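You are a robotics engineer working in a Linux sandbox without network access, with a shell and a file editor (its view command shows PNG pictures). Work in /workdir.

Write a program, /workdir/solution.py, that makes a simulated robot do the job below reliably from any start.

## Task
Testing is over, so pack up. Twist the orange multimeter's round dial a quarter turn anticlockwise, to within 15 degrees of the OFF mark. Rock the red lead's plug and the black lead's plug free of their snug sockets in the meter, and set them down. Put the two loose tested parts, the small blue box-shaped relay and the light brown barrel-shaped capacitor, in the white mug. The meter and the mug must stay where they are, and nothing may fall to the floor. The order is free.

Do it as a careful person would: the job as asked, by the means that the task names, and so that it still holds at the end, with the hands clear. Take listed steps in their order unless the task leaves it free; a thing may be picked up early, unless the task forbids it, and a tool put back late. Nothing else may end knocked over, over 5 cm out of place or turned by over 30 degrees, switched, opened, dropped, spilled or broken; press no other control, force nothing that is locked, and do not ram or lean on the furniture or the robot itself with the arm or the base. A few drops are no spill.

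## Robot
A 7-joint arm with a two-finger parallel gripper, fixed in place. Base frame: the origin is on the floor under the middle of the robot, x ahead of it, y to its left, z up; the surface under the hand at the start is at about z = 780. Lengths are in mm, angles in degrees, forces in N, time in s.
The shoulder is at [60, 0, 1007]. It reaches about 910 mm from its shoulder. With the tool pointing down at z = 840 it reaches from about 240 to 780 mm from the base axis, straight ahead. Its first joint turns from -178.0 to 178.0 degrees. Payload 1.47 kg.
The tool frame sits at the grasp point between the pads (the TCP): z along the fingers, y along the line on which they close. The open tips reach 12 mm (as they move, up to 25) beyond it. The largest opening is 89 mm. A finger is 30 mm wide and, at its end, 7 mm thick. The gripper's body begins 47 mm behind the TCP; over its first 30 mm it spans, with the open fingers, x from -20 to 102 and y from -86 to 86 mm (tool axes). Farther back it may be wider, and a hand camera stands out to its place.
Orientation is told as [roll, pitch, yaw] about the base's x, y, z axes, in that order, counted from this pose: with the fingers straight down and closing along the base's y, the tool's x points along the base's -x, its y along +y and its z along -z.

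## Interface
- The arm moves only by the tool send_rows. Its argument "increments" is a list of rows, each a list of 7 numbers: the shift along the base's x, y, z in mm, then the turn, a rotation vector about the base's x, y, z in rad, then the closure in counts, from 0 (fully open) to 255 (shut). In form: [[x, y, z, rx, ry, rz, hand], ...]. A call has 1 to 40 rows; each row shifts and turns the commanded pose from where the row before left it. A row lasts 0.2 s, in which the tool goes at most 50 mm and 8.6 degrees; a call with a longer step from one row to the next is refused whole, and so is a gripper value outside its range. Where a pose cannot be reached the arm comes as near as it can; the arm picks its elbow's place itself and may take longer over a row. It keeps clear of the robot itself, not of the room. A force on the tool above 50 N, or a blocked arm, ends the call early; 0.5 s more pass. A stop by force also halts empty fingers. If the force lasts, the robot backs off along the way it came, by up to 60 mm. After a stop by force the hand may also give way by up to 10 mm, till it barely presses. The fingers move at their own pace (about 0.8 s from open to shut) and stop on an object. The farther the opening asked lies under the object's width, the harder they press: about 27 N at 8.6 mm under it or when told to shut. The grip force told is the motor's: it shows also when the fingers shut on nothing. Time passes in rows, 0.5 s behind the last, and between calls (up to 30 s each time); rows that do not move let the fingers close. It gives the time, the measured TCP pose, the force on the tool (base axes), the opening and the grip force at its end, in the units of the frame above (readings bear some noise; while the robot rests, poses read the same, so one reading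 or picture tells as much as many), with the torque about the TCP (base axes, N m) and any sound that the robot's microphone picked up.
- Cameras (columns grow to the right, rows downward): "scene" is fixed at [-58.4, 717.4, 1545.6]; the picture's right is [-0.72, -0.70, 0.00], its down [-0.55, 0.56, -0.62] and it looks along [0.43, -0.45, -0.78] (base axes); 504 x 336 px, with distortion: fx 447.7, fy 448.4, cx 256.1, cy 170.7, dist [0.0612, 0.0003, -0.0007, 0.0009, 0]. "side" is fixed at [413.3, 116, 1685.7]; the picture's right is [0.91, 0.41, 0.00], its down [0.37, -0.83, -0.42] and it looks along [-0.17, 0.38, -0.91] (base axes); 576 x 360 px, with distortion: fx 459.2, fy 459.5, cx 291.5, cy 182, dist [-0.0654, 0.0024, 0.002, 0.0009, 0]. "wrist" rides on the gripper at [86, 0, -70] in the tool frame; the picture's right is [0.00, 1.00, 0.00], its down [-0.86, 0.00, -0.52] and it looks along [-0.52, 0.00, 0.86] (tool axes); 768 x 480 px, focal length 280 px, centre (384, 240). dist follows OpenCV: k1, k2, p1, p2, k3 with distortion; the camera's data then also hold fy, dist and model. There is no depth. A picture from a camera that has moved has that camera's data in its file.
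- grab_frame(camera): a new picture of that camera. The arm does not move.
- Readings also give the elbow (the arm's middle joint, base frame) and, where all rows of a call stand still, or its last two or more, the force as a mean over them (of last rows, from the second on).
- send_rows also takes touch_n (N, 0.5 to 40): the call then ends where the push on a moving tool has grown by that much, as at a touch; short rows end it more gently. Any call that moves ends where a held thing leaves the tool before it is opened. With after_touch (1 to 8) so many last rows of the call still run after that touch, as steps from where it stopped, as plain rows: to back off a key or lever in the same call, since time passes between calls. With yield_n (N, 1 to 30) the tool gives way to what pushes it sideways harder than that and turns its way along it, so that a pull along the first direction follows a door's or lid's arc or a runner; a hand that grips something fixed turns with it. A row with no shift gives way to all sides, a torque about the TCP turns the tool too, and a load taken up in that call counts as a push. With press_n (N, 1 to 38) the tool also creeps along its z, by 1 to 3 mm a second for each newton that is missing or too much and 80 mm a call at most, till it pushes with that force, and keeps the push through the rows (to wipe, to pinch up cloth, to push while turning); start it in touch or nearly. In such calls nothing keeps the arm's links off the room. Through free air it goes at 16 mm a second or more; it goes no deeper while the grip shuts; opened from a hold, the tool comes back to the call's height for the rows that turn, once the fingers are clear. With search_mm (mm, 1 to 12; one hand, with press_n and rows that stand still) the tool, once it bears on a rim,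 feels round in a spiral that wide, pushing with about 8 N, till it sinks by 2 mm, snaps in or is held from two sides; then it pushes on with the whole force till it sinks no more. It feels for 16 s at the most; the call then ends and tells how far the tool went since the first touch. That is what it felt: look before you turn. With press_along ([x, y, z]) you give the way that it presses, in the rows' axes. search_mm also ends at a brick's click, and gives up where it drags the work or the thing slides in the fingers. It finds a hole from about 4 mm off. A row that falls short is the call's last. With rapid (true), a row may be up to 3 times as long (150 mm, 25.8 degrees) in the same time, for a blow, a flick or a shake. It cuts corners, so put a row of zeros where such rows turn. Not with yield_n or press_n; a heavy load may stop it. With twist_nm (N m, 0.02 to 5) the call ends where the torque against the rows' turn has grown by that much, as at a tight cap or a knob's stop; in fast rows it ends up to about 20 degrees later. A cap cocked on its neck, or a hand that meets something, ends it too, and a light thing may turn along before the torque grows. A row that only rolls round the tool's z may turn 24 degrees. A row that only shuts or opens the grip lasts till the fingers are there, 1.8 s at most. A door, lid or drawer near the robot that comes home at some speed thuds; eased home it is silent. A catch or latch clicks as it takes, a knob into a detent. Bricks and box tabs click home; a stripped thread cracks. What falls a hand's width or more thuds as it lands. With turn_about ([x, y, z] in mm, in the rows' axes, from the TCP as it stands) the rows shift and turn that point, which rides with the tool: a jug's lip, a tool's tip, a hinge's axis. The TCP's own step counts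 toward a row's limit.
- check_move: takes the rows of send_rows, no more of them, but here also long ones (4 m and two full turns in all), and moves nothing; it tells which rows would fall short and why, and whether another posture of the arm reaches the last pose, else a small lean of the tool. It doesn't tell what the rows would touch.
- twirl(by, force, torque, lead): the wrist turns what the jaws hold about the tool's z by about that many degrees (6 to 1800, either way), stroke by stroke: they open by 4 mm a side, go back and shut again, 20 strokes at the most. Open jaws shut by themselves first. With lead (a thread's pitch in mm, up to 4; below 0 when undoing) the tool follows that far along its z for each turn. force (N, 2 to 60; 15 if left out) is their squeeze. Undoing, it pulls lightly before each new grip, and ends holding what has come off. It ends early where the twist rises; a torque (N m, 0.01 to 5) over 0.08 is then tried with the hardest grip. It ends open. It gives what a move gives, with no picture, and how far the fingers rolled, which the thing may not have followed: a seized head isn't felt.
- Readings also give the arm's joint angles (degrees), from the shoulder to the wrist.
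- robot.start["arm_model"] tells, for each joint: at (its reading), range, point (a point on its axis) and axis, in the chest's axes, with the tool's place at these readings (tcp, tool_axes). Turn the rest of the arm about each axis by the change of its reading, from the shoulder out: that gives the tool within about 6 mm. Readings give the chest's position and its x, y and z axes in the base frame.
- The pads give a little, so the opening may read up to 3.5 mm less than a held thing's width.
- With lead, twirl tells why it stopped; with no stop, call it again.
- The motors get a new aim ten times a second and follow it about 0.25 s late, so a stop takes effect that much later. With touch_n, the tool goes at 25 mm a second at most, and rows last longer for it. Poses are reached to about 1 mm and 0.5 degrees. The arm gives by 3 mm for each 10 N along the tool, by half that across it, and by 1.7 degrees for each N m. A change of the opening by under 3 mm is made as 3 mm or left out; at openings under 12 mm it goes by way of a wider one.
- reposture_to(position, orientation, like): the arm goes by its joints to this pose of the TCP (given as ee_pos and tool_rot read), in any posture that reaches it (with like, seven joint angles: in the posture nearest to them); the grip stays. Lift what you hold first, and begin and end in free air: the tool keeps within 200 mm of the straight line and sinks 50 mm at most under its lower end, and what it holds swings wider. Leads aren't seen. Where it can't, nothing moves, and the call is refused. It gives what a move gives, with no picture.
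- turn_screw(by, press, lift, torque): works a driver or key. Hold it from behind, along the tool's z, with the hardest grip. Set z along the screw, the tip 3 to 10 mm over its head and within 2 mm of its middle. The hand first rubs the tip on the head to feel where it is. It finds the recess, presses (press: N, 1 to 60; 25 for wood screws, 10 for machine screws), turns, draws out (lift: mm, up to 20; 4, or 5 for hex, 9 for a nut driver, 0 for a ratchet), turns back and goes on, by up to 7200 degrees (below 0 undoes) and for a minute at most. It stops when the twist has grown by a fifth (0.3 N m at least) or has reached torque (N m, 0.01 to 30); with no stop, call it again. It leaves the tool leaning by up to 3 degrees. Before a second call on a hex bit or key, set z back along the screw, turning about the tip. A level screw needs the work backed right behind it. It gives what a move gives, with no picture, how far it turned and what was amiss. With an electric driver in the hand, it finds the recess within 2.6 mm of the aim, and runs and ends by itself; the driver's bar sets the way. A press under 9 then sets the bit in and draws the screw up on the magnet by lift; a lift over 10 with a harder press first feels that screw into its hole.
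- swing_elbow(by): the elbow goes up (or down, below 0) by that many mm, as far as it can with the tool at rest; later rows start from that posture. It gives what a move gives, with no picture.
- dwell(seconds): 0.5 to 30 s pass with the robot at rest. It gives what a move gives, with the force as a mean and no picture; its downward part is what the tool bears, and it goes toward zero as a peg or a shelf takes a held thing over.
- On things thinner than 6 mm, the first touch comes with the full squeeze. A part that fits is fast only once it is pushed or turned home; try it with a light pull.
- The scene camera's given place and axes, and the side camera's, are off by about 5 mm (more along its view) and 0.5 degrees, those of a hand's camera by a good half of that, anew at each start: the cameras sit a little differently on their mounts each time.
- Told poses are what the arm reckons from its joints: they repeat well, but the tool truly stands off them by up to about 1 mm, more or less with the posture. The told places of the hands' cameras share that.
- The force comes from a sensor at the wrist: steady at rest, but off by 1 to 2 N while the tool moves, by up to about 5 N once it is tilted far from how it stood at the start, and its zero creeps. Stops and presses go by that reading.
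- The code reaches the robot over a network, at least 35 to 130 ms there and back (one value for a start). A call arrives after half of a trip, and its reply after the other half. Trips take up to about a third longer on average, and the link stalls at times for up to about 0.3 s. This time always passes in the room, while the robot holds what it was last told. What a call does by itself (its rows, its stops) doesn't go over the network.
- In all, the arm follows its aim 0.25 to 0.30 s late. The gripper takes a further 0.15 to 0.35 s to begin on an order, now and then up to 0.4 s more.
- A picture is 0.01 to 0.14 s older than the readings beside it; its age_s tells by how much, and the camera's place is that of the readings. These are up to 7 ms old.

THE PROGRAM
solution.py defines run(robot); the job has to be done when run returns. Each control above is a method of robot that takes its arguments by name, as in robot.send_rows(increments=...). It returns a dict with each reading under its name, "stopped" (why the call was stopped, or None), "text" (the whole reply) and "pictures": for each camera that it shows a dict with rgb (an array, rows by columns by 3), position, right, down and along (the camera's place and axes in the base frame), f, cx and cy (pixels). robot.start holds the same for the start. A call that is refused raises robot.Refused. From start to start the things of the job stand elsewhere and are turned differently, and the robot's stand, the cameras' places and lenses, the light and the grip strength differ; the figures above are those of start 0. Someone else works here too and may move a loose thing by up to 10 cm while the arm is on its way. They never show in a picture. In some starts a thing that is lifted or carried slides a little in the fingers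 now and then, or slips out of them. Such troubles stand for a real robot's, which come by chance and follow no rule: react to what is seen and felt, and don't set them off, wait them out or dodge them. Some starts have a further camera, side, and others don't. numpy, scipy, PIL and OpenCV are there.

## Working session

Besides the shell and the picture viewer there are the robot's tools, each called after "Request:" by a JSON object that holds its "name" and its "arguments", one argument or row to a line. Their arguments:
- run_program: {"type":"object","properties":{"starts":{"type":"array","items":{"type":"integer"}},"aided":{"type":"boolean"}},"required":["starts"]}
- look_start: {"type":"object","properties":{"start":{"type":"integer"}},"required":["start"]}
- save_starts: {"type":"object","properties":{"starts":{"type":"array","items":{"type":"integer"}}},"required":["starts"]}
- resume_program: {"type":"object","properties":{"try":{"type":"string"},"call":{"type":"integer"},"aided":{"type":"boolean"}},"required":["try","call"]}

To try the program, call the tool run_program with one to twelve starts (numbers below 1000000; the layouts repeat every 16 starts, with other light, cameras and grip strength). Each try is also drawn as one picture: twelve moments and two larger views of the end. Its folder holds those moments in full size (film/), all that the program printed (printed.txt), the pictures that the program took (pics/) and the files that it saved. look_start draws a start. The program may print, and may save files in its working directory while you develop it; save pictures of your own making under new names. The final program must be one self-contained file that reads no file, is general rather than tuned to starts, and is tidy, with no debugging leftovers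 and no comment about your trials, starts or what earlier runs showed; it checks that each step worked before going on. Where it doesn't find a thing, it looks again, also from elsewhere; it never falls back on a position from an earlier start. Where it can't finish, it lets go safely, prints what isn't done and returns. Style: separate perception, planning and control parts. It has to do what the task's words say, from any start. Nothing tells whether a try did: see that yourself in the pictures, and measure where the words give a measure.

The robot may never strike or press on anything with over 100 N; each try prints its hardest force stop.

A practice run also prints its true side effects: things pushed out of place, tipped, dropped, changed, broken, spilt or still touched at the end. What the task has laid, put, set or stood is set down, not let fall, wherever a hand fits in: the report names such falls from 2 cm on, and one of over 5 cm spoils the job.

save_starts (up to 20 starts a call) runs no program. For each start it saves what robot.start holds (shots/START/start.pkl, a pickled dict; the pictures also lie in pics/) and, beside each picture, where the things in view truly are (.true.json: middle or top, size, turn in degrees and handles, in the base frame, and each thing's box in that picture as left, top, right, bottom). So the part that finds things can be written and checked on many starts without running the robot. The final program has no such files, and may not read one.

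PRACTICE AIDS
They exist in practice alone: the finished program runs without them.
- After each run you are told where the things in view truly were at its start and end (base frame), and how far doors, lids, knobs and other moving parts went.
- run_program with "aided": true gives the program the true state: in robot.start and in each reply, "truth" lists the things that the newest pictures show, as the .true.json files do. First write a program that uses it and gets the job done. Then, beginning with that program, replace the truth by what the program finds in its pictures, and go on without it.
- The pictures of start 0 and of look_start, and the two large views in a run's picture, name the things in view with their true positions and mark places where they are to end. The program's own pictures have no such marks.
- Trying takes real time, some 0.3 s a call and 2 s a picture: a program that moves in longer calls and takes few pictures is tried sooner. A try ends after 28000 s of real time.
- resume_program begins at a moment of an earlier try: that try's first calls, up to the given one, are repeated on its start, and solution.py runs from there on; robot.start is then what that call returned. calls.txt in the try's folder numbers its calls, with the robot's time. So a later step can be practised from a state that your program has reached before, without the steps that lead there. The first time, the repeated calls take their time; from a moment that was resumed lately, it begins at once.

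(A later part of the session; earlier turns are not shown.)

```bash
cd /workdir; cat src/a_head.py src/a_model.py src/b_perception.py
```

```text
"""Pack up a test bench: switch the multimeter off, unplug its leads, put two loose parts in the mug.

Lengths are in mm, angles in degrees, forces in N; places are in the robot's base frame.
"""
from copy import copy
from dataclasses import dataclass
from functools import cached_property, partial
from itertools import combinations, product

import cv2
import numpy as np
from scipy import ndimage
from scipy.optimize import least_squares
from scipy.spatial.transform import Rotation


class StepFailed(Exception):
    """A step could not be done; the message says why."""


# ======================================================================================
# Geometry
# ======================================================================================

UP = np.array([0.0, 0.0, 1.0])
FINGERS_DOWN = np.diag([-1.0, 1.0, -1.0])


def unit(vector):
    vector = np.asarray(vector, float)
    return vector / np.linalg.norm(vector)


def level(angle):
    """The horizontal unit vector with this heading."""
    return np.array([np.cos(np.radians(angle)), np.sin(np.radians(angle)), 0.0])


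def flat(vector):
    return np.asarray(vector, float) * [1, 1, 0]


def heading(vector):
    return float(np.degrees(np.arctan2(vector[1], vector[0])))


def wrap(angle, period=360.0):
    return (angle + period / 2) % period - period / 2


def from_rotvec(rotvec):
    return Rotation.from_rotvec(rotvec).as_matrix()


def to_rotvec(matrix):
    return Rotation.from_matrix(matrix).as_rotvec()


def turn(axis, angle):
    return from_rotvec(unit(axis) * np.radians(angle))


def tool_axes(pointing, camera_side):
    """Tool orientation with the fingers along `pointing` and the camera towards `camera_side`."""
    z = unit(pointing)
    x = unit(camera_side - z * (z @ camera_side))
    return np.column_stack([x, np.cross(z, x), z])


def lean_and_spin(rot):
    """A tool orientation as a spin about the vertical followed by a lean (a rotation vector)."""
    axis = np.cross(-UP, rot[:, 2])
    sine = np.linalg.norm(axis)
    lean = axis * (np.arctan2(sine, -rot[2, 2]) / sine) if sine > 1e-9 else np.zeros(3)
    return lean, heading(-(from_rotvec(-lean) @ rot)[:, 0])


def last_joint(bearing, spin):
    """Roughly the wrist's last joint angle for a tool at this bearing from the arm's base."""
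    return wrap(bearing - spin - 180)


def straight_path(begin, end, base, step, joint=0.0):
    """Poses (place, orientation) along a straight line, spinning the way round that the last joint allows."""
    (pos0, rot0), (pos1, rot1) = begin, end
    (lean0, spin0), (lean1, spin1) = lean_and_spin(rot0), lean_and_spin(rot1)
    bearing0, bearing1 = heading(pos0 - base), heading(pos1 - base)
    joint += wrap(last_joint(bearing0, spin0) - joint)
    spin = wrap(spin1 - spin0)
    if abs(joint + wrap(bearing1 - bearing0) - spin) > 180 and abs(spin) > 30:
        spin -= 360 * np.sign(spin)
    swing = np.hypot(spin, np.degrees(np.linalg.norm(lean1 - lean0)))
    count = int(max(np.linalg.norm(pos1 - pos0) / step, swing / 7.6)) + 1
    return [(pos0 + (pos1 - pos0) * s,
             from_rotvec(lean0 + (lean1 - lean0) * s) @ turn(UP, spin0 + spin * s) @ FINGERS_DOWN)
            for s in np.arange(1, count + 1) / count]


def circle(count):
    angles = np.linspace(0, 2 * np.pi, count, endpoint=False)
    return np.column_stack([np.cos(angles), np.sin(angles), np.zeros(count)])


# ======================================================================================
# What the robot and the things are like
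# ======================================================================================

FULL_OPENING = 88.9
WRIST_LENGTH = 247.0                        # from the wrist's bend to the TCP
CAMERA_PLACE = np.array([86.0, 0.0, -70.0])  # hand camera, in tool axes
CAMERA_SLANT = 31.1                         # between its line of sight and the fingers
CAMERA_AXES = turn([0, 1, 0], -CAMERA_SLANT) @ turn(UP, 90)
MOUNT_SPREAD = np.array([2.5, 2.5, 3.5, 0.005, 0.005, 0.005])  # its likely error, mm and rad
FINGER_EDGES = [                            # outline of an open finger, in tool axes
    ((-10.0, 45.1, 11.5), (10.0, 45.1, 11.5)),
    ((-13.7, 44.5, 6.0), (-13.7, 44.5, -19.0)),
    ((15.0, 52.6, 10.0), (15.0, 52.6, 1.0)),
    ((15.0, 53.6, -6.0), (15.0, 53.6, -21.0)),
    ((15.0, 47.5, 11.0), (15.0, 50.5, 11.0)),
]
TIP_REACH = 25.0                            # of the nearly shut fingers, beyond the TCP
FINGER_WIDTH, FINGER_THICKNESS = 30.0, 8.0
BODY_POINTS = np.array([*product(np.linspace(-20, 110, 5), np.linspace(-86, 86, 9), [-47]),
                        *product(np.linspace(-45, 110, 5), np.linspace(-86, 86, 9), [-85])])
NOMINAL_BENCH_Z = 780.0
SAFE_HEIGHT = 195.0                         # over the bench: the hand is clear of the meter and the mug

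METER_TILT = 29.0                           # on its stand
DIAL_ABOVE_BENCH = 73.6
METER_CORNERS = np.array([[-50.0, -66.0, -130.0], [50.0, 146.0, 12.0]])  # with all that is under it
DISPLAY_CORNERS = [(-34.0, 71.1), (34.0, 71.1), (-34.0, 121.4), (34.0, 121.4)]
SOCKET_V, SOCKET_RADIUS = -43.9, 5.2
SPARE_SOCKETS_U = (-27.0, -9.0)
PLUGS_U = {"black": 9.0, "red": 27.0}
PLUG_LENGTH, PLUG_WIDTH = 22.0, 9.0
DISC_TOP, BAR_TOP, BAR_WIDTH = 5.0, 12.5, 9.0  # the dial is a disc with a bar across it
OFF_ANGLE = 135.0                           # of the OFF mark, anticlockwise from the face's right

MUG_RADIUS, MUG_WALL, MUG_HEIGHT = 39.0, 4.0, 95.0


@dataclass(frozen=True)
class PartKind:
    name: str
    colour: str         # the Picture's mask that shows it
    stances: tuple      # its outline's corners for each way it can rest, long side along x
    grips: tuple        # (heading of the jaws' line from x, width between the jaws), best first


def box(size):
    return np.array([[x, y, z] for x in (-1, 1) for y in (-1, 1) for z in (-1, 1)]) * np.array(size) / 2


def barrel(radius, length):
    return np.vstack([radius * circle(24) + UP * end * length / 2 for end in (-1, 1)])


def hand_points(opening):
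    """Points on the outside of the hand, in tool axes."""
    outer = opening / 2 + FINGER_THICKNESS
    fingers = product((-15, 15), (-outer, -opening / 2, opening / 2, outer), (TIP_REACH, 0, -20))
    linkage = product((-15, 15), np.linspace(-outer - 22, outer + 22, 7), [-36])
    return np.array([*BODY_POINTS, *fingers, *linkage])


RELAY = PartKind("relay", "blue", (box([19, 15, 15]), box([15, 15, 19])), ((0, 19), (90, 20)))
CAPACITOR = PartKind("capacitor", "tan", (barrel(9, 28)[:, ::-1], barrel(9, 28)), ((90, 18), (0, 35)))


# ======================================================================================
# Perception: pictures
# ======================================================================================

class Picture:
    """One camera picture, with the means to go between pixels and places."""

    def __init__(self, data, mount_error=None):
        self.rgb = np.asarray(data["rgb"], np.float32)
        self.told_position = np.array(data["position"], float)
        self.told_axes = np.column_stack([data["right"], data["down"], data["along"]])
        self.focal = np.array([data["f"], data.get("fy", data["f"])], float)
        self.centre = np.array([data["cx"], data["cy"]], float) - 0.5
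        self.dist = np.array(data.get("dist", np.zeros(5)), float)
        self.correct(np.zeros(6) if mount_error is None else mount_error)

    def correct(self, mount_error):
        """Applies a shift and a turn of the camera, both in its own axes."""
        self.position = self.told_position + self.told_axes @ mount_error[:3]
        self.axes = self.told_axes @ from_rotvec(mount_error[3:])

    def project(self, points):
        local = (np.asarray(points, float) - self.position) @ self.axes
        plane = np.clip(local[..., :2] / np.maximum(local[..., 2:], 1.0), -2.0, 2.0)
        if self.dist.any():
            k1, k2, p1, p2, k3 = self.dist
            x, y = plane[..., 0], plane[..., 1]
            r2 = x * x + y * y
            gain = 1 + r2 * (k1 + r2 * (k2 + r2 * k3))
            plane = np.stack([x * gain + 2 * p1 * x * y + p2 * (r2 + 2 * x * x),
                              y * gain + 2 * p2 * x * y + p1 * (r2 + 2 * y * y)], -1)
        return plane * self.focal + self.centre

    def ray(self, pixel):
        plane = ((np.asarray(pixel, float) - self.centre) / self.focal).reshape(1, 1, 2)
        plane = cv2.undistortPoints(plane, np.eye(3), self.dist).ravel()
        return unit(self.axes @ np.r_[plane, 1.0])

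    def place(self, pixel, height):
        """Where the pixel's ray comes down to this height; None if it doesn't."""
        ray = self.ray(pixel)
        if ray[2] > -0.1:
            return None
        return self.position + ray * (height - self.position[2]) / ray[2]

    def pixels_per_mm(self, point):
        return self.focal[0] / max((point - self.position) @ self.axes[:, 2], 1.0)

    def shows(self, points, margin=0.0):
        pixels = self.project(points)
        size = np.array(self.rgb.shape[1::-1])
        return np.all((pixels >= margin) & (pixels <= size - 1 - margin), axis=-1)

    def sample(self, channel, points):
        """The channel's values where the points are seen, 0 outside the picture."""
        pixels = self.project(points)
        return ndimage.map_coordinates(channel, [pixels[..., 1], pixels[..., 0]], order=1)

    @cached_property
    def smooth(self):
        return np.moveaxis(cv2.GaussianBlur(self.rgb, (0, 0), 0.7), -1, 0)

    @cached_property
    def light(self):
        return self.smooth.mean(axis=0)

    @cached_property
    def log_light(self):
        return np.log(self.light + 10)

    @cached_property
    def orange(self):
        r, g, b = self.smooth
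        return np.clip(np.minimum(r - g, g - b) / (r + 20) / 0.12, 0, 1)

    @cached_property
    def red(self):
        r, g, _ = self.smooth
        return np.clip((r - g) / (r + 20), 0, 1)

    @cached_property
    def warmth(self):
        r, g, b = self.smooth
        return (r - g) / (r + g + 40) + 0.35 * (r - b) / (r + b + 40)

    @cached_property
    def vivid(self):
        """1 on and right beside what is bright red or orange."""
        return cv2.dilate((self.warmth > 0.34).astype(np.float32), np.ones((5, 5)))

    @cached_property
    def tan(self):
        """Above 1 where it is a little warmer than its surroundings, which leaves out the colour cast."""
        coded = np.clip(128 + 500 * self.warmth, 0, 255).astype(np.uint8)
        return (coded - cv2.medianBlur(coded, 101).astype(np.float32)) / 18 * (self.light > 35) * (1 - self.vivid)

    @cached_property
    def blue(self):
        """Above 1 where it is deep blue."""
        r, g, b = self.smooth
        return (b - r) / (b + 30) / 0.42 * (g > r)


def grid(xs, ys, z=0.0):
    """Points on a level grid, as rows (along y) by columns (along x) by 3."""
    x, y = np.meshgrid(xs, ys)
    return np.stack([x, y, np.full(x.shape, z)], -1)


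def blobs(mask, least_area):
    """The pixels (column, row) of each connected patch of the mask, largest first."""
    count, labels, stats, _ = cv2.connectedComponentsWithStats(mask.astype(np.uint8))
    large = [i for i in range(1, count) if stats[i, cv2.CC_STAT_AREA] >= least_area]
    large.sort(key=lambda i: -stats[i, cv2.CC_STAT_AREA])
    return [np.argwhere(labels == i)[:, ::-1].astype(float) for i in large]


# ======================================================================================
# Perception: the hand camera's mount
# ======================================================================================

class FingerOutline:
    """The open fingers' edges in the hand camera, which tell how that camera really sits."""

    def __init__(self, pictures):
        self.picture = copy(pictures[0])
        self.picture.told_position, self.picture.told_axes = CAMERA_PLACE, CAMERA_AXES
        slopes = [(cv2.Sobel(p.log_light, -1, 1, 0), cv2.Sobel(p.log_light, -1, 0, 1)) for p in pictures]
        edges = [np.linspace(*np.multiply(edge, [1, side, 1]), 8) for edge in FINGER_EDGES for side in (1, -1)]
        self.points = np.array(edges)
        self.picture.correct(np.zeros(6))
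        ends = self.picture.project(self.points[:, [0, -1]])
        self.across = np.array([unit((end - begin)[::-1] * [1, -1]) for begin, end in ends])
        self.strength = [sum(np.sqrt(np.abs(dx * x + dy * y)) for dx, dy in slopes) for x, y in self.across]

        shifts = np.stack(np.meshgrid(*[np.arange(-10, 10.1, 0.5)] * 3), -1).reshape(-1, 3)
        scores = sum(self.picture.sample(strength, points[::2] - (shifts @ self.picture.axes.T)[:, None]).sum(axis=1)
                     for strength, points in zip(self.strength, self.points))
        self.rough_error = np.r_[shifts[scores.argmax()], 0, 0, 0]
        self.seen = np.zeros(len(edges))
        self.seen = self.misses(self.rough_error) + self._offsets()

    def _offsets(self):
        """How far, in pixels, each edge lies from where it is expected now."""
        steps, offsets = np.arange(-2.5, 2.6, 0.25), []
        for strength, points, across in zip(self.strength, self.points, self.across):
            pixels = self.picture.project(points) + steps[:, None, None] * across
            profile = ndimage.map_coordinates(strength, [pixels[..., 1], pixels[..., 0]], order=1).mean(axis=1)
            weight = np.clip(profile - 0.85 * profile.max(), 0, None)
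            offsets.append(np.average(steps, weights=weight))
        return np.array(offsets)

    def misses(self, mount_error):
        self.picture.correct(mount_error)
        return np.sum(self.picture.project(self.points).mean(axis=1) * self.across, axis=1) - self.seen


# ======================================================================================
# Perception: the meter
# ======================================================================================

@dataclass
class Meter:
    """The meter's face: origin at the dial's axis; u to the right, v up the face, n out of it."""
    origin: np.ndarray
    axes: np.ndarray

    u = property(lambda self: self.axes[:, 0])
    v = property(lambda self: self.axes[:, 1])
    n = property(lambda self: self.axes[:, 2])
    back = property(lambda self: np.cross(UP, self.u))
    bench_z = property(lambda self: self.origin[2] - DIAL_ABOVE_BENCH)

    def at(self, local):
        return self.origin + np.asarray(local, float) @ self.axes.T

    def direction(self, angle):
        """The direction in the face at this angle anticlockwise from u."""
        return self.axes @ level(angle)

    def moved(self, change):
        return Meter(self.origin + change[:3], from_rotvec(change[3:]) @ self.axes)


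def _face_score(picture, origins, axes):
    """How well an orange rim round a dark face with a light display fits at each origin."""
    def mean(channel, local):
        return picture.sample(channel, origins[:, None] + local.reshape(-1, 3) @ axes.T).mean(axis=1)

    rim = np.vstack([grid([-44, 44], np.linspace(-50, 130, 10)).reshape(-1, 3),
                     grid(np.linspace(-30, 30, 5), [-60, 140]).reshape(-1, 3)])
    inside = grid([-32, 32], np.linspace(-30, 124, 8))
    display = mean(picture.light, grid([-30, 0, 30], [75, 117]))
    face = mean(picture.light, grid([-28, -10, 10, 28], [-24, 38]))
    contrast = np.clip((display - face) / (display + face + 10) / 0.2, -1, 1)
    return mean(picture.orange, rim) - mean(picture.orange, inside) + 0.4 * contrast


def spot_meter(picture, bench_z):
    """The meter's rough pose and its score; (None, 0) if it isn't in the picture."""
    def best_near(centre, yaws, reach, step):
        shifts = grid(*[np.arange(-reach, reach + 1, step)] * 2).reshape(-1, 3)
        found = []
        for yaw in yaws:
            axes = turn(UP, yaw) @ turn([1, 0, 0], METER_TILT)
            scores = _face_score(picture, centre + shifts - 40 * axes[:, 1], axes)
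            found.append((scores.max(), yaw, centre + shifts[scores.argmax()], axes))
        return max(found, key=lambda item: item[0])

    best = (None, 0.0)
    mask = cv2.morphologyEx((picture.orange > 0.7).astype(np.uint8), cv2.MORPH_CLOSE, np.ones((7, 7)))
    for pixels in blobs(mask, 100)[:4]:
        centre = picture.place(pixels.mean(axis=0), bench_z + DIAL_ABOVE_BENCH + 19)
        if centre is None:
            continue
        _, yaw, centre, _ = best_near(centre, np.arange(0, 360, 6), 72, 6)
        score, _, centre, axes = best_near(centre, yaw + np.arange(-6, 7, 1.5), 8, 1)
        if score > max(best[1], 0.85):
            best = (Meter(centre - 40 * axes[:, 1], axes), score)
    return best


def _landmark_patterns(step):
    """Each landmark of the face: its place, the channel that shows it, and how it looks."""
    offsets = grid(*[np.arange(-6.5, 6.6, step)] * 2)[..., :2]
    disc = np.linalg.norm(offsets, axis=-1) < SOCKET_RADIUS
    patterns = [(np.array([u, SOCKET_V, 0.7]), "red", disc) for u in SPARE_SOCKETS_U]
    for u, v in DISPLAY_CORNERS:
        inward = offsets * np.sign(np.mean(DISPLAY_CORNERS, axis=0) - (u, v))
        soft = np.clip(inward / step + 0.5, 0, 1).prod(axis=-1)
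        patterns.append((np.array([u, v, 0.0]), "light", soft[5:-5, 5:-5]))
    return [(place, channel, cv2.GaussianBlur(look.astype(np.float32), (0, 0), 0.6 / step))
            for place, channel, look in patterns]


def _peak(scores):
    """Column and row of the highest score, between the samples; None at the border."""
    row, col = np.unravel_index(scores.argmax(), scores.shape)
    if not (0 < row < scores.shape[0] - 1 and 0 < col < scores.shape[1] - 1):
        return None
    lines = (scores[row, col - 1:col + 2], scores[row - 1:row + 2, col])
    return np.array([col, row]) + [0.5 * (a - c) / min(a - 2 * b + c, -1e-9) for a, b, c in lines]


def find_landmarks(picture, meter, reach, step=0.5):
    """Sightings (picture, place on the face, pixel) of the landmarks, near where they are expected."""
    sightings = []
    for place, channel, look in _landmark_patterns(step):
        margin = int(reach / step)
        span = (np.arange(look.shape[0] + 2 * margin) - margin - look.shape[0] // 2) * step
        patch = picture.sample(getattr(picture, channel), meter.at(place + grid(span, span)))
        scores = cv2.matchTemplate(patch, look, cv2.TM_CCOEFF_NORMED)
        peak = _peak(scores)
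        if peak is None or scores.max() < 0.8:
            continue
        seen = meter.at(place + np.r_[(peak - margin) * step, 0.0])
        if picture.shows(seen, margin=6):
            sightings.append((picture, place, picture.project(seen)))
    return sightings


def fit_meter(sightings, guess, mount_error, outline=None, trust=(15.0, 0.1)):
    """Fits the meter's pose to the sightings; with the fingers' outline, the camera's mount too.

    `trust` is how far the guess may be off in height (mm) and tilt (rad).
    Returns the meter, the mount error and the number of sightings that agree.
    """
    def misses(x):
        meter = guess.moved(x[:6])
        for picture in {sighting[0] for sighting in sightings}:
            picture.correct(x[6:] if outline else mount_error)
        return np.array([picture.project(meter.at(place)) - pixel for picture, place, pixel in sightings])

    def residuals(x):
        spread = np.r_[50, 50, trust[0], trust[1], trust[1], 0.5, MOUNT_SPREAD][:len(x)]
        return np.r_[misses(x).ravel() / 1.0, outline.misses(x[6:]) / 0.2 if outline else [], x / spread]

    start = np.r_[np.zeros(6), mount_error] if outline else np.zeros(6)
    x = least_squares(residuals, start, loss="soft_l1", f_scale=1.5, x_scale="jac").x
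    agreeing = int(np.sum(np.linalg.norm(misses(x), axis=1) < 2.5))
    return guess.moved(x[:6]), (x[6:] if outline else mount_error), agreeing


def locate_meter(picture, guess, mount_error, trust=(15.0, 0.1)):
    """The meter's exact pose and its sightings in one close picture; (None, []) if it isn't there."""
    meter = guess
    for reach in (8, 3):
        sightings = find_landmarks(picture, meter, reach)
        if len(sightings) < 4:
            return None, []
        meter, _, agreeing = fit_meter(sightings, guess, mount_error, trust=trust)
    return (meter, sightings) if agreeing >= 4 else (None, [])


def read_dial(picture, meter):
    """The angle of the white stripe on the dial's bar, anticlockwise from u; None if unclear."""
    r, g, b = picture.smooth
    pale = r + g - b  # leaves out the bluish glints on the bar's edges

    def stripe(angle, side):
        local = grid(np.linspace(9, 18, 10), [side], BAR_TOP)[0] @ turn(UP, angle).T
        return picture.sample(pale, meter.at(local)).mean()

    angles = np.arange(-30.0, 166.0, 2.0)
    centre, left, right = (np.array([stripe(a, side) for a in angles]) for side in (0, 2.8, -2.8))
    contrast = centre - (left + right) / 2
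    near = np.abs(angles - angles[contrast.argmax()]) < 15
    if contrast.max() < max(15, 1.5 * contrast[~near].max()):
        return None
    return float(np.average(angles, weights=np.clip(contrast - 0.4 * contrast.max(), 0, None) * near))


def plug_is_seated(picture, meter, socket_u):
    """Seen from the display's side, a seated plug hides a piece of the orange rim."""
    body = meter.at([[socket_u, SOCKET_V, height] for height in np.linspace(6, PLUG_LENGTH, 17)])
    eye, local = (picture.position - meter.origin) @ meter.axes, (body - meter.origin) @ meter.axes
    behind = eye + (local - eye) * (eye[2] / (eye[2] - local[:, 2:]))
    before_rim = (behind[:, 1] < -56) & (behind[:, 1] > -62)
    return picture.sample(picture.orange, body[before_rim]).mean() < 0.5
```

```bash
cd /workdir; cat src/b_things.py src/c_planning.py
```

```text
# ======================================================================================
# Perception: the loose parts
# ======================================================================================

@dataclass
class Part:
    kind: PartKind
    middle: np.ndarray
    yaw: float = 0.0
    stance: int = 0
    views: tuple = ()       # (picture, pixels) that it was measured in

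    @property
    def corners(self):
        return self.middle + self.kind.stances[self.stance] @ turn(UP, self.yaw).T

    @property
    def height(self):
        return float(np.ptp(self.kind.stances[self.stance][:, 2]))


def _values(channel, pixels):
    return channel[pixels[:, 1].astype(int), pixels[:, 0].astype(int)]


def _hull_area(pixels):
    return cv2.contourArea(cv2.convexHull(pixels.astype(np.float32)))


def _patch_score(picture, kind, pixels, place):
    """From 0 to 1: how much the patch is like the part in size and shape, and stands alone."""
    def length(points):
        return max(cv2.minAreaRect(points.astype(np.float32))[1])

    outlines = [picture.project(Part(kind, place, yaw).corners) for yaw in (0, 45, 90, 135)]
    area = max(_hull_area(pixels), len(pixels))
    size = area / np.mean([_hull_area(outline) for outline in outlines])
    stretch = max(length(pixels) / max(map(length, outlines)) / 1.2, 1.0)
    score = min(size / 0.7, 1.0, 1.4 / size) ** 2 * min(len(pixels) / area / 0.6, 1.0) / stretch ** 3

    around = place + 30 * circle(32)
    if kind.colour == "blue":
        return score * (1 - np.mean(picture.sample(picture.blue, around) > 1)) ** 3
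    warmth = _values(picture.warmth, pixels)
    ground = np.where(picture.sample(picture.vivid, around) > 0, -1, picture.sample(picture.warmth, around))
    contrast = np.percentile(warmth, 70) - np.percentile(ground, 85)
    return score * np.clip(contrast / 0.05, 0, 1) * np.mean(warmth < 0.28) ** 3


def spot_parts(picture, kind, height):
    """(score, place, pixels) of each patch that may be the part lying at about this height, best first."""
    colour = getattr(picture, kind.colour)
    mask = (colour > 1).astype(np.uint8)
    for operation, size in ((cv2.MORPH_CLOSE, 3), (cv2.MORPH_OPEN, 3), (cv2.MORPH_CLOSE, 5)):
        mask = cv2.morphologyEx(mask, operation, np.ones((size, size)))
    found = []
    for pixels in blobs(mask, 20):
        place = picture.place(pixels.mean(axis=0), height)
        strength = _values(colour, pixels)
        core = pixels[strength >= 0.45 * np.percentile(strength, 75)]
        if place is not None:
            found.append((_patch_score(picture, kind, core, place), place, core))
    return sorted((item for item in found if item[0] > 0.35), key=lambda item: -item[0])


def cross_sightings(pictures, kind, bench_z):
    """Places near the bench where the rays to likely patches in two pictures meet, best first."""
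    rays = [(picture.position, unit(place - picture.position), score)
            for picture in pictures for score, place, _ in spot_parts(picture, kind, bench_z + 15)]
    found = []
    for (eye1, ray1, score1), (eye2, ray2, score2) in combinations(rays, 2):
        if np.linalg.norm(eye1 - eye2) < 40:
            continue
        far1, far2 = np.linalg.lstsq(np.column_stack([ray1, -ray2]), eye2 - eye1, rcond=None)[0]
        point1, point2 = eye1 + far1 * ray1, eye2 + far2 * ray2
        place, gap = (point1 + point2) / 2, np.linalg.norm(point1 - point2)
        if gap < 8 and -8 < place[2] - bench_z < 50:
            found.append((score1 * score2 - gap / 40, place))
    places = []
    for _, place in sorted(found, key=lambda item: -item[0]):
        if all(np.linalg.norm(place - other) > 25 for other in places):
            places.append(place)
    return places


def patch_near(picture, kind, place, reach):
    """The likely patch nearest to the place as (its place, its pixels); None if none is within reach."""
    near = [(spot, pixels) for _, spot, pixels in spot_parts(picture, kind, place[2])
            if np.linalg.norm(spot - place) < reach]
    return min(near, key=lambda item: np.linalg.norm(item[0] - place), default=None)


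def things_round(part):
    """Places round the part that are red, or much lighter than its ground in both of its views."""
    (slanting, _), (steep, _) = part.views
    places = part.middle + grid(*[np.arange(-50, 51, 2.0)] * 2, part.height / 2).reshape(-1, 3)
    away = np.linalg.norm((places - part.middle)[:, :2], axis=1)
    lighter = (away > 17) & slanting.shows(places)
    for picture in (slanting, steep):
        light = picture.sample(picture.log_light, places)
        ground = np.percentile(light[(away > 15) & (away < 22) & picture.shows(places)], 60)
        lighter &= (light > ground + 0.95) | ~picture.shows(places)
    return places[lighter | (steep.sample(steep.vivid, places - 0.7 * part.height * UP) > 0.5)]


def fit_part(kind, views, guess, bench_z):
    """Fits the part's outline to its patches, given as (picture, pixels); None if they don't agree."""
    ways = circle(24)[:, :2].T
    extents = [(pixels @ ways).max(axis=0) for _, pixels in views]

    def residuals(x, stance):
        corners = Part(kind, x[:3], x[3], stance).corners
        gaps = [((picture.project(corners) @ ways).max(axis=0) + x[4] - extent) / picture.pixels_per_mm(guess)
                for (picture, _), extent in zip(views, extents)]
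        return np.r_[np.concatenate(gaps), (x[2] - guess[2]) / 30, 2 * x[4]]

    fits = [(least_squares(residuals, np.r_[guess, yaw, 0.0], args=(stance,), loss="soft_l1", f_scale=0.5), stance)
            for stance in range(len(kind.stances)) for yaw in (0.0, 45.0, 90.0, 135.0)]
    fit, stance = min(fits, key=lambda item: item[0].cost * (1 + item[1]))
    part = Part(kind, fit.x[:3], wrap(fit.x[3], 180), stance, tuple(views))
    over_bench = part.middle[2] - part.height / 2 - bench_z
    log("part", part.middle, part.yaw, part.stance, np.sqrt(np.mean(fit.fun ** 2)), len(views))
    if np.sqrt(np.mean(fit.fun ** 2)) > 2.6 or not -4 < over_bench < 40:
        return None
    part.middle[2] -= min(over_bench, 0)
    return part


# ======================================================================================
# Perception: the mug and the wall beside it
# ======================================================================================

def _mug_score(picture, feet):
    """How well a light mug, darker inside and on dark ground, fits at each foot point; up to 1."""
    towards = (picture.position - feet) * [1, 1, 0]
    towards /= np.linalg.norm(towards, axis=1, keepdims=True) + 1e-6
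    frames = np.stack([towards, np.cross(UP, towards), np.broadcast_to(UP, towards.shape)], axis=1)

    def light(radius, height, angles):
        local = np.array([radius * level(angle) + height * UP for angle in angles])
        return picture.sample(picture.log_light, feet[:, None] + local @ frames)

    def lighter(first, second, full):
        return np.clip((first - second) / full, -1, 1).mean(axis=1)

    front, all_round = np.arange(-60, 61, 20), np.arange(0, 360, 30)
    body = np.array([light(MUG_RADIUS, height, front) for height in (12, 35, 58, 80)])
    hollow = light(0.6 * MUG_RADIUS, MUG_HEIGHT, all_round)
    stands_out = lighter(body[0], light(MUG_RADIUS + 12, 0, front), 0.8)
    is_hollow = lighter(body.mean(axis=(0, 2))[:, None], hollow, 0.4)
    has_rim = lighter(light(MUG_RADIUS - MUG_WALL / 2, MUG_HEIGHT, all_round), hollow, 0.3)
    blotchy = np.abs(np.diff(body, axis=0)).mean(axis=(0, 2)) + np.abs(np.diff(body, axis=2)).mean(axis=(0, 2))
    in_view = picture.shows(feet + MUG_HEIGHT * UP, 15) & picture.shows(feet, 15)
    return ((stands_out + is_hollow + has_rim) / 3 - blotchy) * in_view


def spot_mug(picture, near, reach):
    """The middle of the mug's foot, searched for round a place on the bench, and its score."""
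    for span, step in ((reach, reach / 56), (10, 2)):
        feet = near + grid(*[np.arange(-span, span + 1, step)] * 2).reshape(-1, 3)
        scores = _mug_score(picture, feet)
        near = feet[scores.argmax()]
    return near, float(scores.max())


def locate_mug(picture, guess):
    """The exact middle of the mug's foot, from its rim in a close picture; None if it isn't there."""
    ways, radii = circle(48), MUG_RADIUS - MUG_WALL / 2 + np.array([-3.5, 0.0, 3.5])

    def ridge(feet):
        points = (feet + MUG_HEIGHT * UP)[:, None, None] + radii[:, None, None] * ways
        inside, rim, outside = np.moveaxis(picture.sample(picture.log_light, points), 1, 0)
        return np.clip(rim - inside, -0.15, 0.15) + np.clip(rim - outside, -0.15, 0.15)

    for span, step in ((16, 1.0), (1.5, 0.25)):
        feet = guess + grid(*[np.arange(-span, span + step / 2, step)] * 2).reshape(-1, 3)
        scores = ridge(feet).mean(axis=1) / 0.3
        guess = feet[scores.argmax()]
    return guess if scores.max() > 0.65 else None


def find_wall(picture, foot):
    """The score and the direction of a light wall that rises from the dark bench near the mug."""
    along = np.r_[np.arange(-200, -49, 10), np.arange(50, 201, 10)]
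    distances = np.arange(45.0, 150.0, 3.0)
    best = (0.0, None, None)
    for angle in np.arange(0, 360, 3):
        outward = level(angle)
        lines = foot + grid(along, distances)[..., [1, 0, 2]] @ turn(UP, angle).T
        wall = np.minimum(*(picture.sample(picture.log_light, lines + height * UP) for height in (20, 70)))
        ground = picture.sample(picture.log_light, lines - 8 * outward)
        scores = (np.clip(wall - ground, 0, 1) * picture.shows(lines - 8 * outward, 2)).mean(axis=1)
        if scores.max() > best[0] and (picture.position - foot) @ outward < distances[scores.argmax()]:
            best = (float(scores.max()), outward, foot + distances[scores.argmax()] * outward)
    return best


def mug_floor(picture, foot):
    """The colours of the mug's floor, a square mm each, as logarithms relative to their median."""
    floor = grid(*[np.arange(-35, 36.0)] * 2, 14.0)
    within = np.linalg.norm(floor[..., :2], axis=-1) < MUG_RADIUS - 2 * MUG_WALL
    colours = np.dstack([picture.sample(channel, foot + floor) for channel in picture.smooth])
    logs = np.log(cv2.GaussianBlur(colours, (0, 0), 1.5)[within] + 6)
    return logs - np.median(logs, axis=0)


def changed_area(before, after):
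    """How many square mm of the floor differ in lightness or in hue."""
    change = after - before
    return int(np.sum((np.abs(change.mean(axis=1)) > 0.25) | (np.ptp(change, axis=1) > 0.17)))


# ======================================================================================
# Planning
# ======================================================================================

@dataclass
class Site:
    """What is known of the bench, and where the hand may go on it."""
    base: np.ndarray
    meter: Meter = None
    mug: np.ndarray = None          # the middle of its foot
    wall_side: np.ndarray = None    # level direction from the mug to the wall
    wall_point: np.ndarray = None

    @property
    def bench_z(self):
        return self.meter.bench_z if self.meter else NOMINAL_BENCH_Z

    @property
    def middle(self):
        """A place well in from the bench's edges."""
        return self.meter.origin if self.meter else self.mug

    def at_height(self, place, height):
        return flat(place) + (self.bench_z + height) * UP

    def clearance(self, points):
        """The least gap between the points and the meter, the mug or the wall."""
        gaps = [np.inf]
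        if self.meter:
            local = (points - self.meter.origin) @ self.meter.axes
            gaps.append(np.maximum(METER_CORNERS[0] - local, local - METER_CORNERS[1]).max(axis=1).min())
        if self.mug is not None:
            beside = np.linalg.norm(flat(points - self.mug), axis=1) - MUG_RADIUS
            gaps.append(np.maximum(beside, points[:, 2] - self.mug[2] - MUG_HEIGHT).min())
        if self.wall_point is not None:
            gaps.append(((self.wall_point - points) @ self.wall_side).min())
        return min(gaps)

    def hand_gap(self, poses, opening):
        """The least clearance of the hand at any of these poses."""
        points = hand_points(opening)
        return self.clearance(np.vstack([pos + points @ rot.T for pos, rot in poses]))

    def reaches(self, pos, rot):
        wrist = np.linalg.norm(flat(pos - WRIST_LENGTH * rot[:, 2] - self.base))
        return 190 < wrist < 690 and abs(last_joint(heading(pos - self.base), lean_and_spin(rot)[1])) < 165

    def allows(self, pos, rot):
        """Whether the arm can take this pose with the open hand well clear."""
        return self.reaches(pos, rot) and self.hand_gap([(pos, rot)], FULL_OPENING) > 8

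    def clear_route(self, begin, routes, opening):
        """The first of the routes (lists of poses) on which the hand stays clear, else the last."""
        for route in routes:
            legs = [straight_path(*leg, self.base, 15) for leg in zip([begin, *route], route)]
            ends = self.hand_gap([begin, route[-1]], opening)
            if self.hand_gap(sum(legs, []), opening) > min(8, ends - 1):
                break
        return route


def travel_route(site, begin, end, opening):
    """Straight if that is clear; else over the things, if need be with a detour to spin away from the wall."""
    height = max(begin[0][2], end[0][2], site.bench_z + SAFE_HEIGHT)
    up, over = (flat(pos) + height * UP for pos, _ in (begin, end))
    routes = [[end], [(up, begin[1]), (over, end[1]), end]]
    if site.wall_side is not None:
        aside = (up + over) / 2 - 100 * site.wall_side
        routes.append([(up, begin[1]), (aside, begin[1]), (aside, end[1]), (over, end[1]), end])
    return site.clear_route(begin, routes, opening)


def looking(target, direction, distance, camera_side):
    """The tool pose at which the hand camera looks along the direction at the target."""
    sight = tool_axes(direction, camera_side)
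    rot = turn(sight[:, 1], CAMERA_SLANT) @ sight
    return target - distance * sight[:, 2] - rot @ CAMERA_PLACE, rot


def sweep_views(site, bearing):
    """High views all round the arm, beginning at this bearing."""
    for offset in (0, -35, 35, -70, 70):
        outward = level(bearing + offset)
        yield site.at_height(site.base + 380 * outward, 330), tool_axes(-UP, turn(UP, 110) @ outward)


# ---------------------------------------------------------------------------- the meter

def meter_overview(meter):
    return meter.origin + 260 * meter.n - 60 * meter.back, tool_axes(-meter.n, -meter.u)


def meter_check_view(meter):
    return meter.at([0, 15, 100]), tool_axes(-meter.n, meter.v)


def meter_close_views(meter):
    return [looking(meter.at([0, 35, 0]), -meter.n, 200, -meter.u),
            (meter.at([25, 25, 100]), tool_axes(-meter.n, -meter.u)),
            meter_check_view(meter),
            (meter.at([-15, 20, 110]), tool_axes(-meter.n, meter.u + meter.v))]


def dial_twist(meter, angle):
    """Poses from a grip on the dial's bar to just short of the stop at OFF."""
    pos = meter.at([0, 0, DISC_TOP + 3 + TIP_REACH])
    rot = tool_axes(-meter.n, meter.direction(angle))
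    twist = wrap(OFF_ANGLE - 2 - angle)
    return [(pos, turn(meter.n, step) @ rot) for step in np.linspace(0, twist, int(abs(twist) / 4) + 2)]


def plug_approach(meter, socket_u):
    """Places that bring the fingers down beside the plug, and under its lead to the plug's sides."""
    grip = meter.at([socket_u - 6, SOCKET_V, 6.5 + TIP_REACH])
    beside = grip - 24 * meter.u
    return [beside + 60 * meter.n, beside, grip], tool_axes(-meter.n, -meter.u)


def plug_rocking(meter, socket_u, pos, rot):
    """Poses that rock the held plug to and fro about the socket's mouth while easing it out."""
    mouth = meter.at([socket_u, SOCKET_V, 0])
    swings = np.outer([2.5, 3.5, 4.0, 4.0], [0.7, 1, 0.7, 0, -0.7, -1, -0.7, 0]).ravel()
    pulls = 7.0 * np.linspace(0, 1, len(swings)) ** 2
    return [(mouth + turn(meter.u, swing) @ (pos - mouth) + pull * meter.n, turn(meter.u, swing) @ rot)
            for swing, pull in zip(swings, pulls)]


def plug_rest(meter, colour, picture):
    """Bare bench in front of the meter: to the left for black and the right for red, so no leads cross."""
    wanted = flat(meter.origin + {"black": 0, "red": 58}[colour] * meter.u - 92 * meter.back) + meter.bench_z * UP
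    spots = [wanted + across * meter.u - out * meter.back for across in (-15, 0, 15) for out in (0, 15, 30)]
    patch = np.vstack([radius * circle(16) for radius in (8, 16, 24)])
    return min(spots, key=lambda spot: np.linalg.norm(spot - wanted) / 60
               + picture.sample(picture.log_light, spot + patch).mean())


def plug_set_down(meter, spot):
    """The pose at which the held plug's foot should meet the bench at the spot."""
    rot = tool_axes(turn(meter.u, 20) @ -UP, -meter.u)
    return spot + 1.5 * UP - rot @ [-6, 0, TIP_REACH + 6], rot


# ---------------------------------------------------------------------------- the parts

def survey_views(site, near):
    """Pairs of high views of the bench: round the place first, then farther to each side."""
    inward = unit(flat(site.base - near))
    across = np.cross(UP, inward)
    for ahead, aside in ((0, 0), (70, 130), (70, -130), (-120, 0)):
        pair = []
        for side in (-1, 1):
            target = site.at_height(near + ahead * inward + (aside + 60 * side) * across, 0)
            poses = [looking(target, -UP, 360, turn(UP, angle) @ -inward) for angle in (0, 45, -45, 90, -90)]
            pair += [pose for pose in poses if site.allows(*pose)][:1]
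        yield pair


def part_views(site, place, rot):
    """A slanting view of the place and a steep one: as near as there is room for, with the least spin."""
    for height, angle in product((85, 140), sorted(range(-180, 180, 20), key=abs)):
        spun = tool_axes(-UP, turn(UP, angle) @ flat(rot[:, 0]))
        views = [(place + height * UP - back * spun[:, 0], spun) for back in (-15, 65)]
        if all(site.allows(*view) for view in views):
            return views
    return []


@dataclass
class Grasp:
    pos: np.ndarray
    rot: np.ndarray
    opening: float      # on the way down
    width: float        # of what is held


def part_grasps(site, part, obstacles):
    """Grasps from above, best first: with room for the hand, square on the part and upright if possible."""
    options = []
    choices = product(enumerate(part.kind.grips), (90, -90), (0, -4, 4, -8, 8, 11), (0, -20, 20), (0, 25))
    for (rank, (grip, width)), side, shift, askew, lean in choices:
        ahead = level(part.yaw + grip + side + askew)
        tips = part.middle + shift * ahead + (lean / 6 - 3.2) * UP
        rot = tool_axes(-UP - np.tan(np.radians(lean)) * ahead, ahead)
        grasp = Grasp(tips - TIP_REACH * rot[:, 2], rot, width + 10.5 + abs(askew) / 4, width)
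        room = min(site.hand_gap([(grasp.pos, rot)], grasp.opening),
                   site.hand_gap([(grasp.pos + 50 * UP, rot)], FULL_OPENING))
        if room > 3 and site.reaches(grasp.pos, rot):
            offsets = np.abs((obstacles - tips) @ np.column_stack([ahead, rot[:, 1]]))
            beyond = np.maximum(offsets - [FINGER_WIDTH / 2, grasp.opening / 2 + FINGER_THICKNESS], 0)
            tight = 15 - np.linalg.norm(beyond, axis=1).min(initial=15)
            cost = (tight ** 2 / 8 + max(12 - room, 0) + 0.7 * width + 2 * rank + abs(shift) / 4 + abs(askew) / 2
                    + lean / 4 + 0.1 * ahead @ site.wall_side)
            options.append((cost, grasp))
    return [grasp for _, grasp in sorted(options, key=lambda option: option[0])]


def mug_view(site, foot):
    """Looking down into the mug, with all of the hand on the side away from the wall."""
    return looking(foot + MUG_HEIGHT * UP, -UP - 0.25 * site.wall_side, 150, site.wall_side)


def mug_release(site):
    """As deep in the mug as the fingers' linkage goes, with the hand's wide side along the wall."""
    pos = site.mug + (MUG_HEIGHT - 21) * UP
    bearing = heading(pos - site.base)
    rots = [tool_axes(-UP, turn(UP, angle) @ -site.wall_side) for angle in (0, 10, -10, 20, -20)]
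    return pos, min(rots, key=lambda rot: max(abs(last_joint(bearing, lean_and_spin(rot)[1])), 165))


def carry_route(site, pos, rot, width):
    """From a grasp to above the mug: in from the bench's edge, and low as far as the mug if there is room."""
    release, final = mug_release(site)
    lifted = site.at_height(pos, 68)
    inward = flat(site.middle - pos)
    inward = lifted + unit(inward) * np.clip(np.linalg.norm(inward) - 200, 0, 80)
    beside = release - 80 * site.wall_side
    aside = site.at_height(beside - 30 * site.wall_side, SAFE_HEIGHT)
    low = [(inward, rot), (inward, final), (site.at_height(beside, 68), final)]
    high = [(site.at_height(pos, SAFE_HEIGHT), rot), (aside, rot), (aside, final)]
    over_rim = [(site.at_height(place, MUG_HEIGHT + 45), final) for place in (beside, release)]
    return [(lifted, rot), *site.clear_route((lifted, rot), [low + over_rim, high + over_rim], width)]
```

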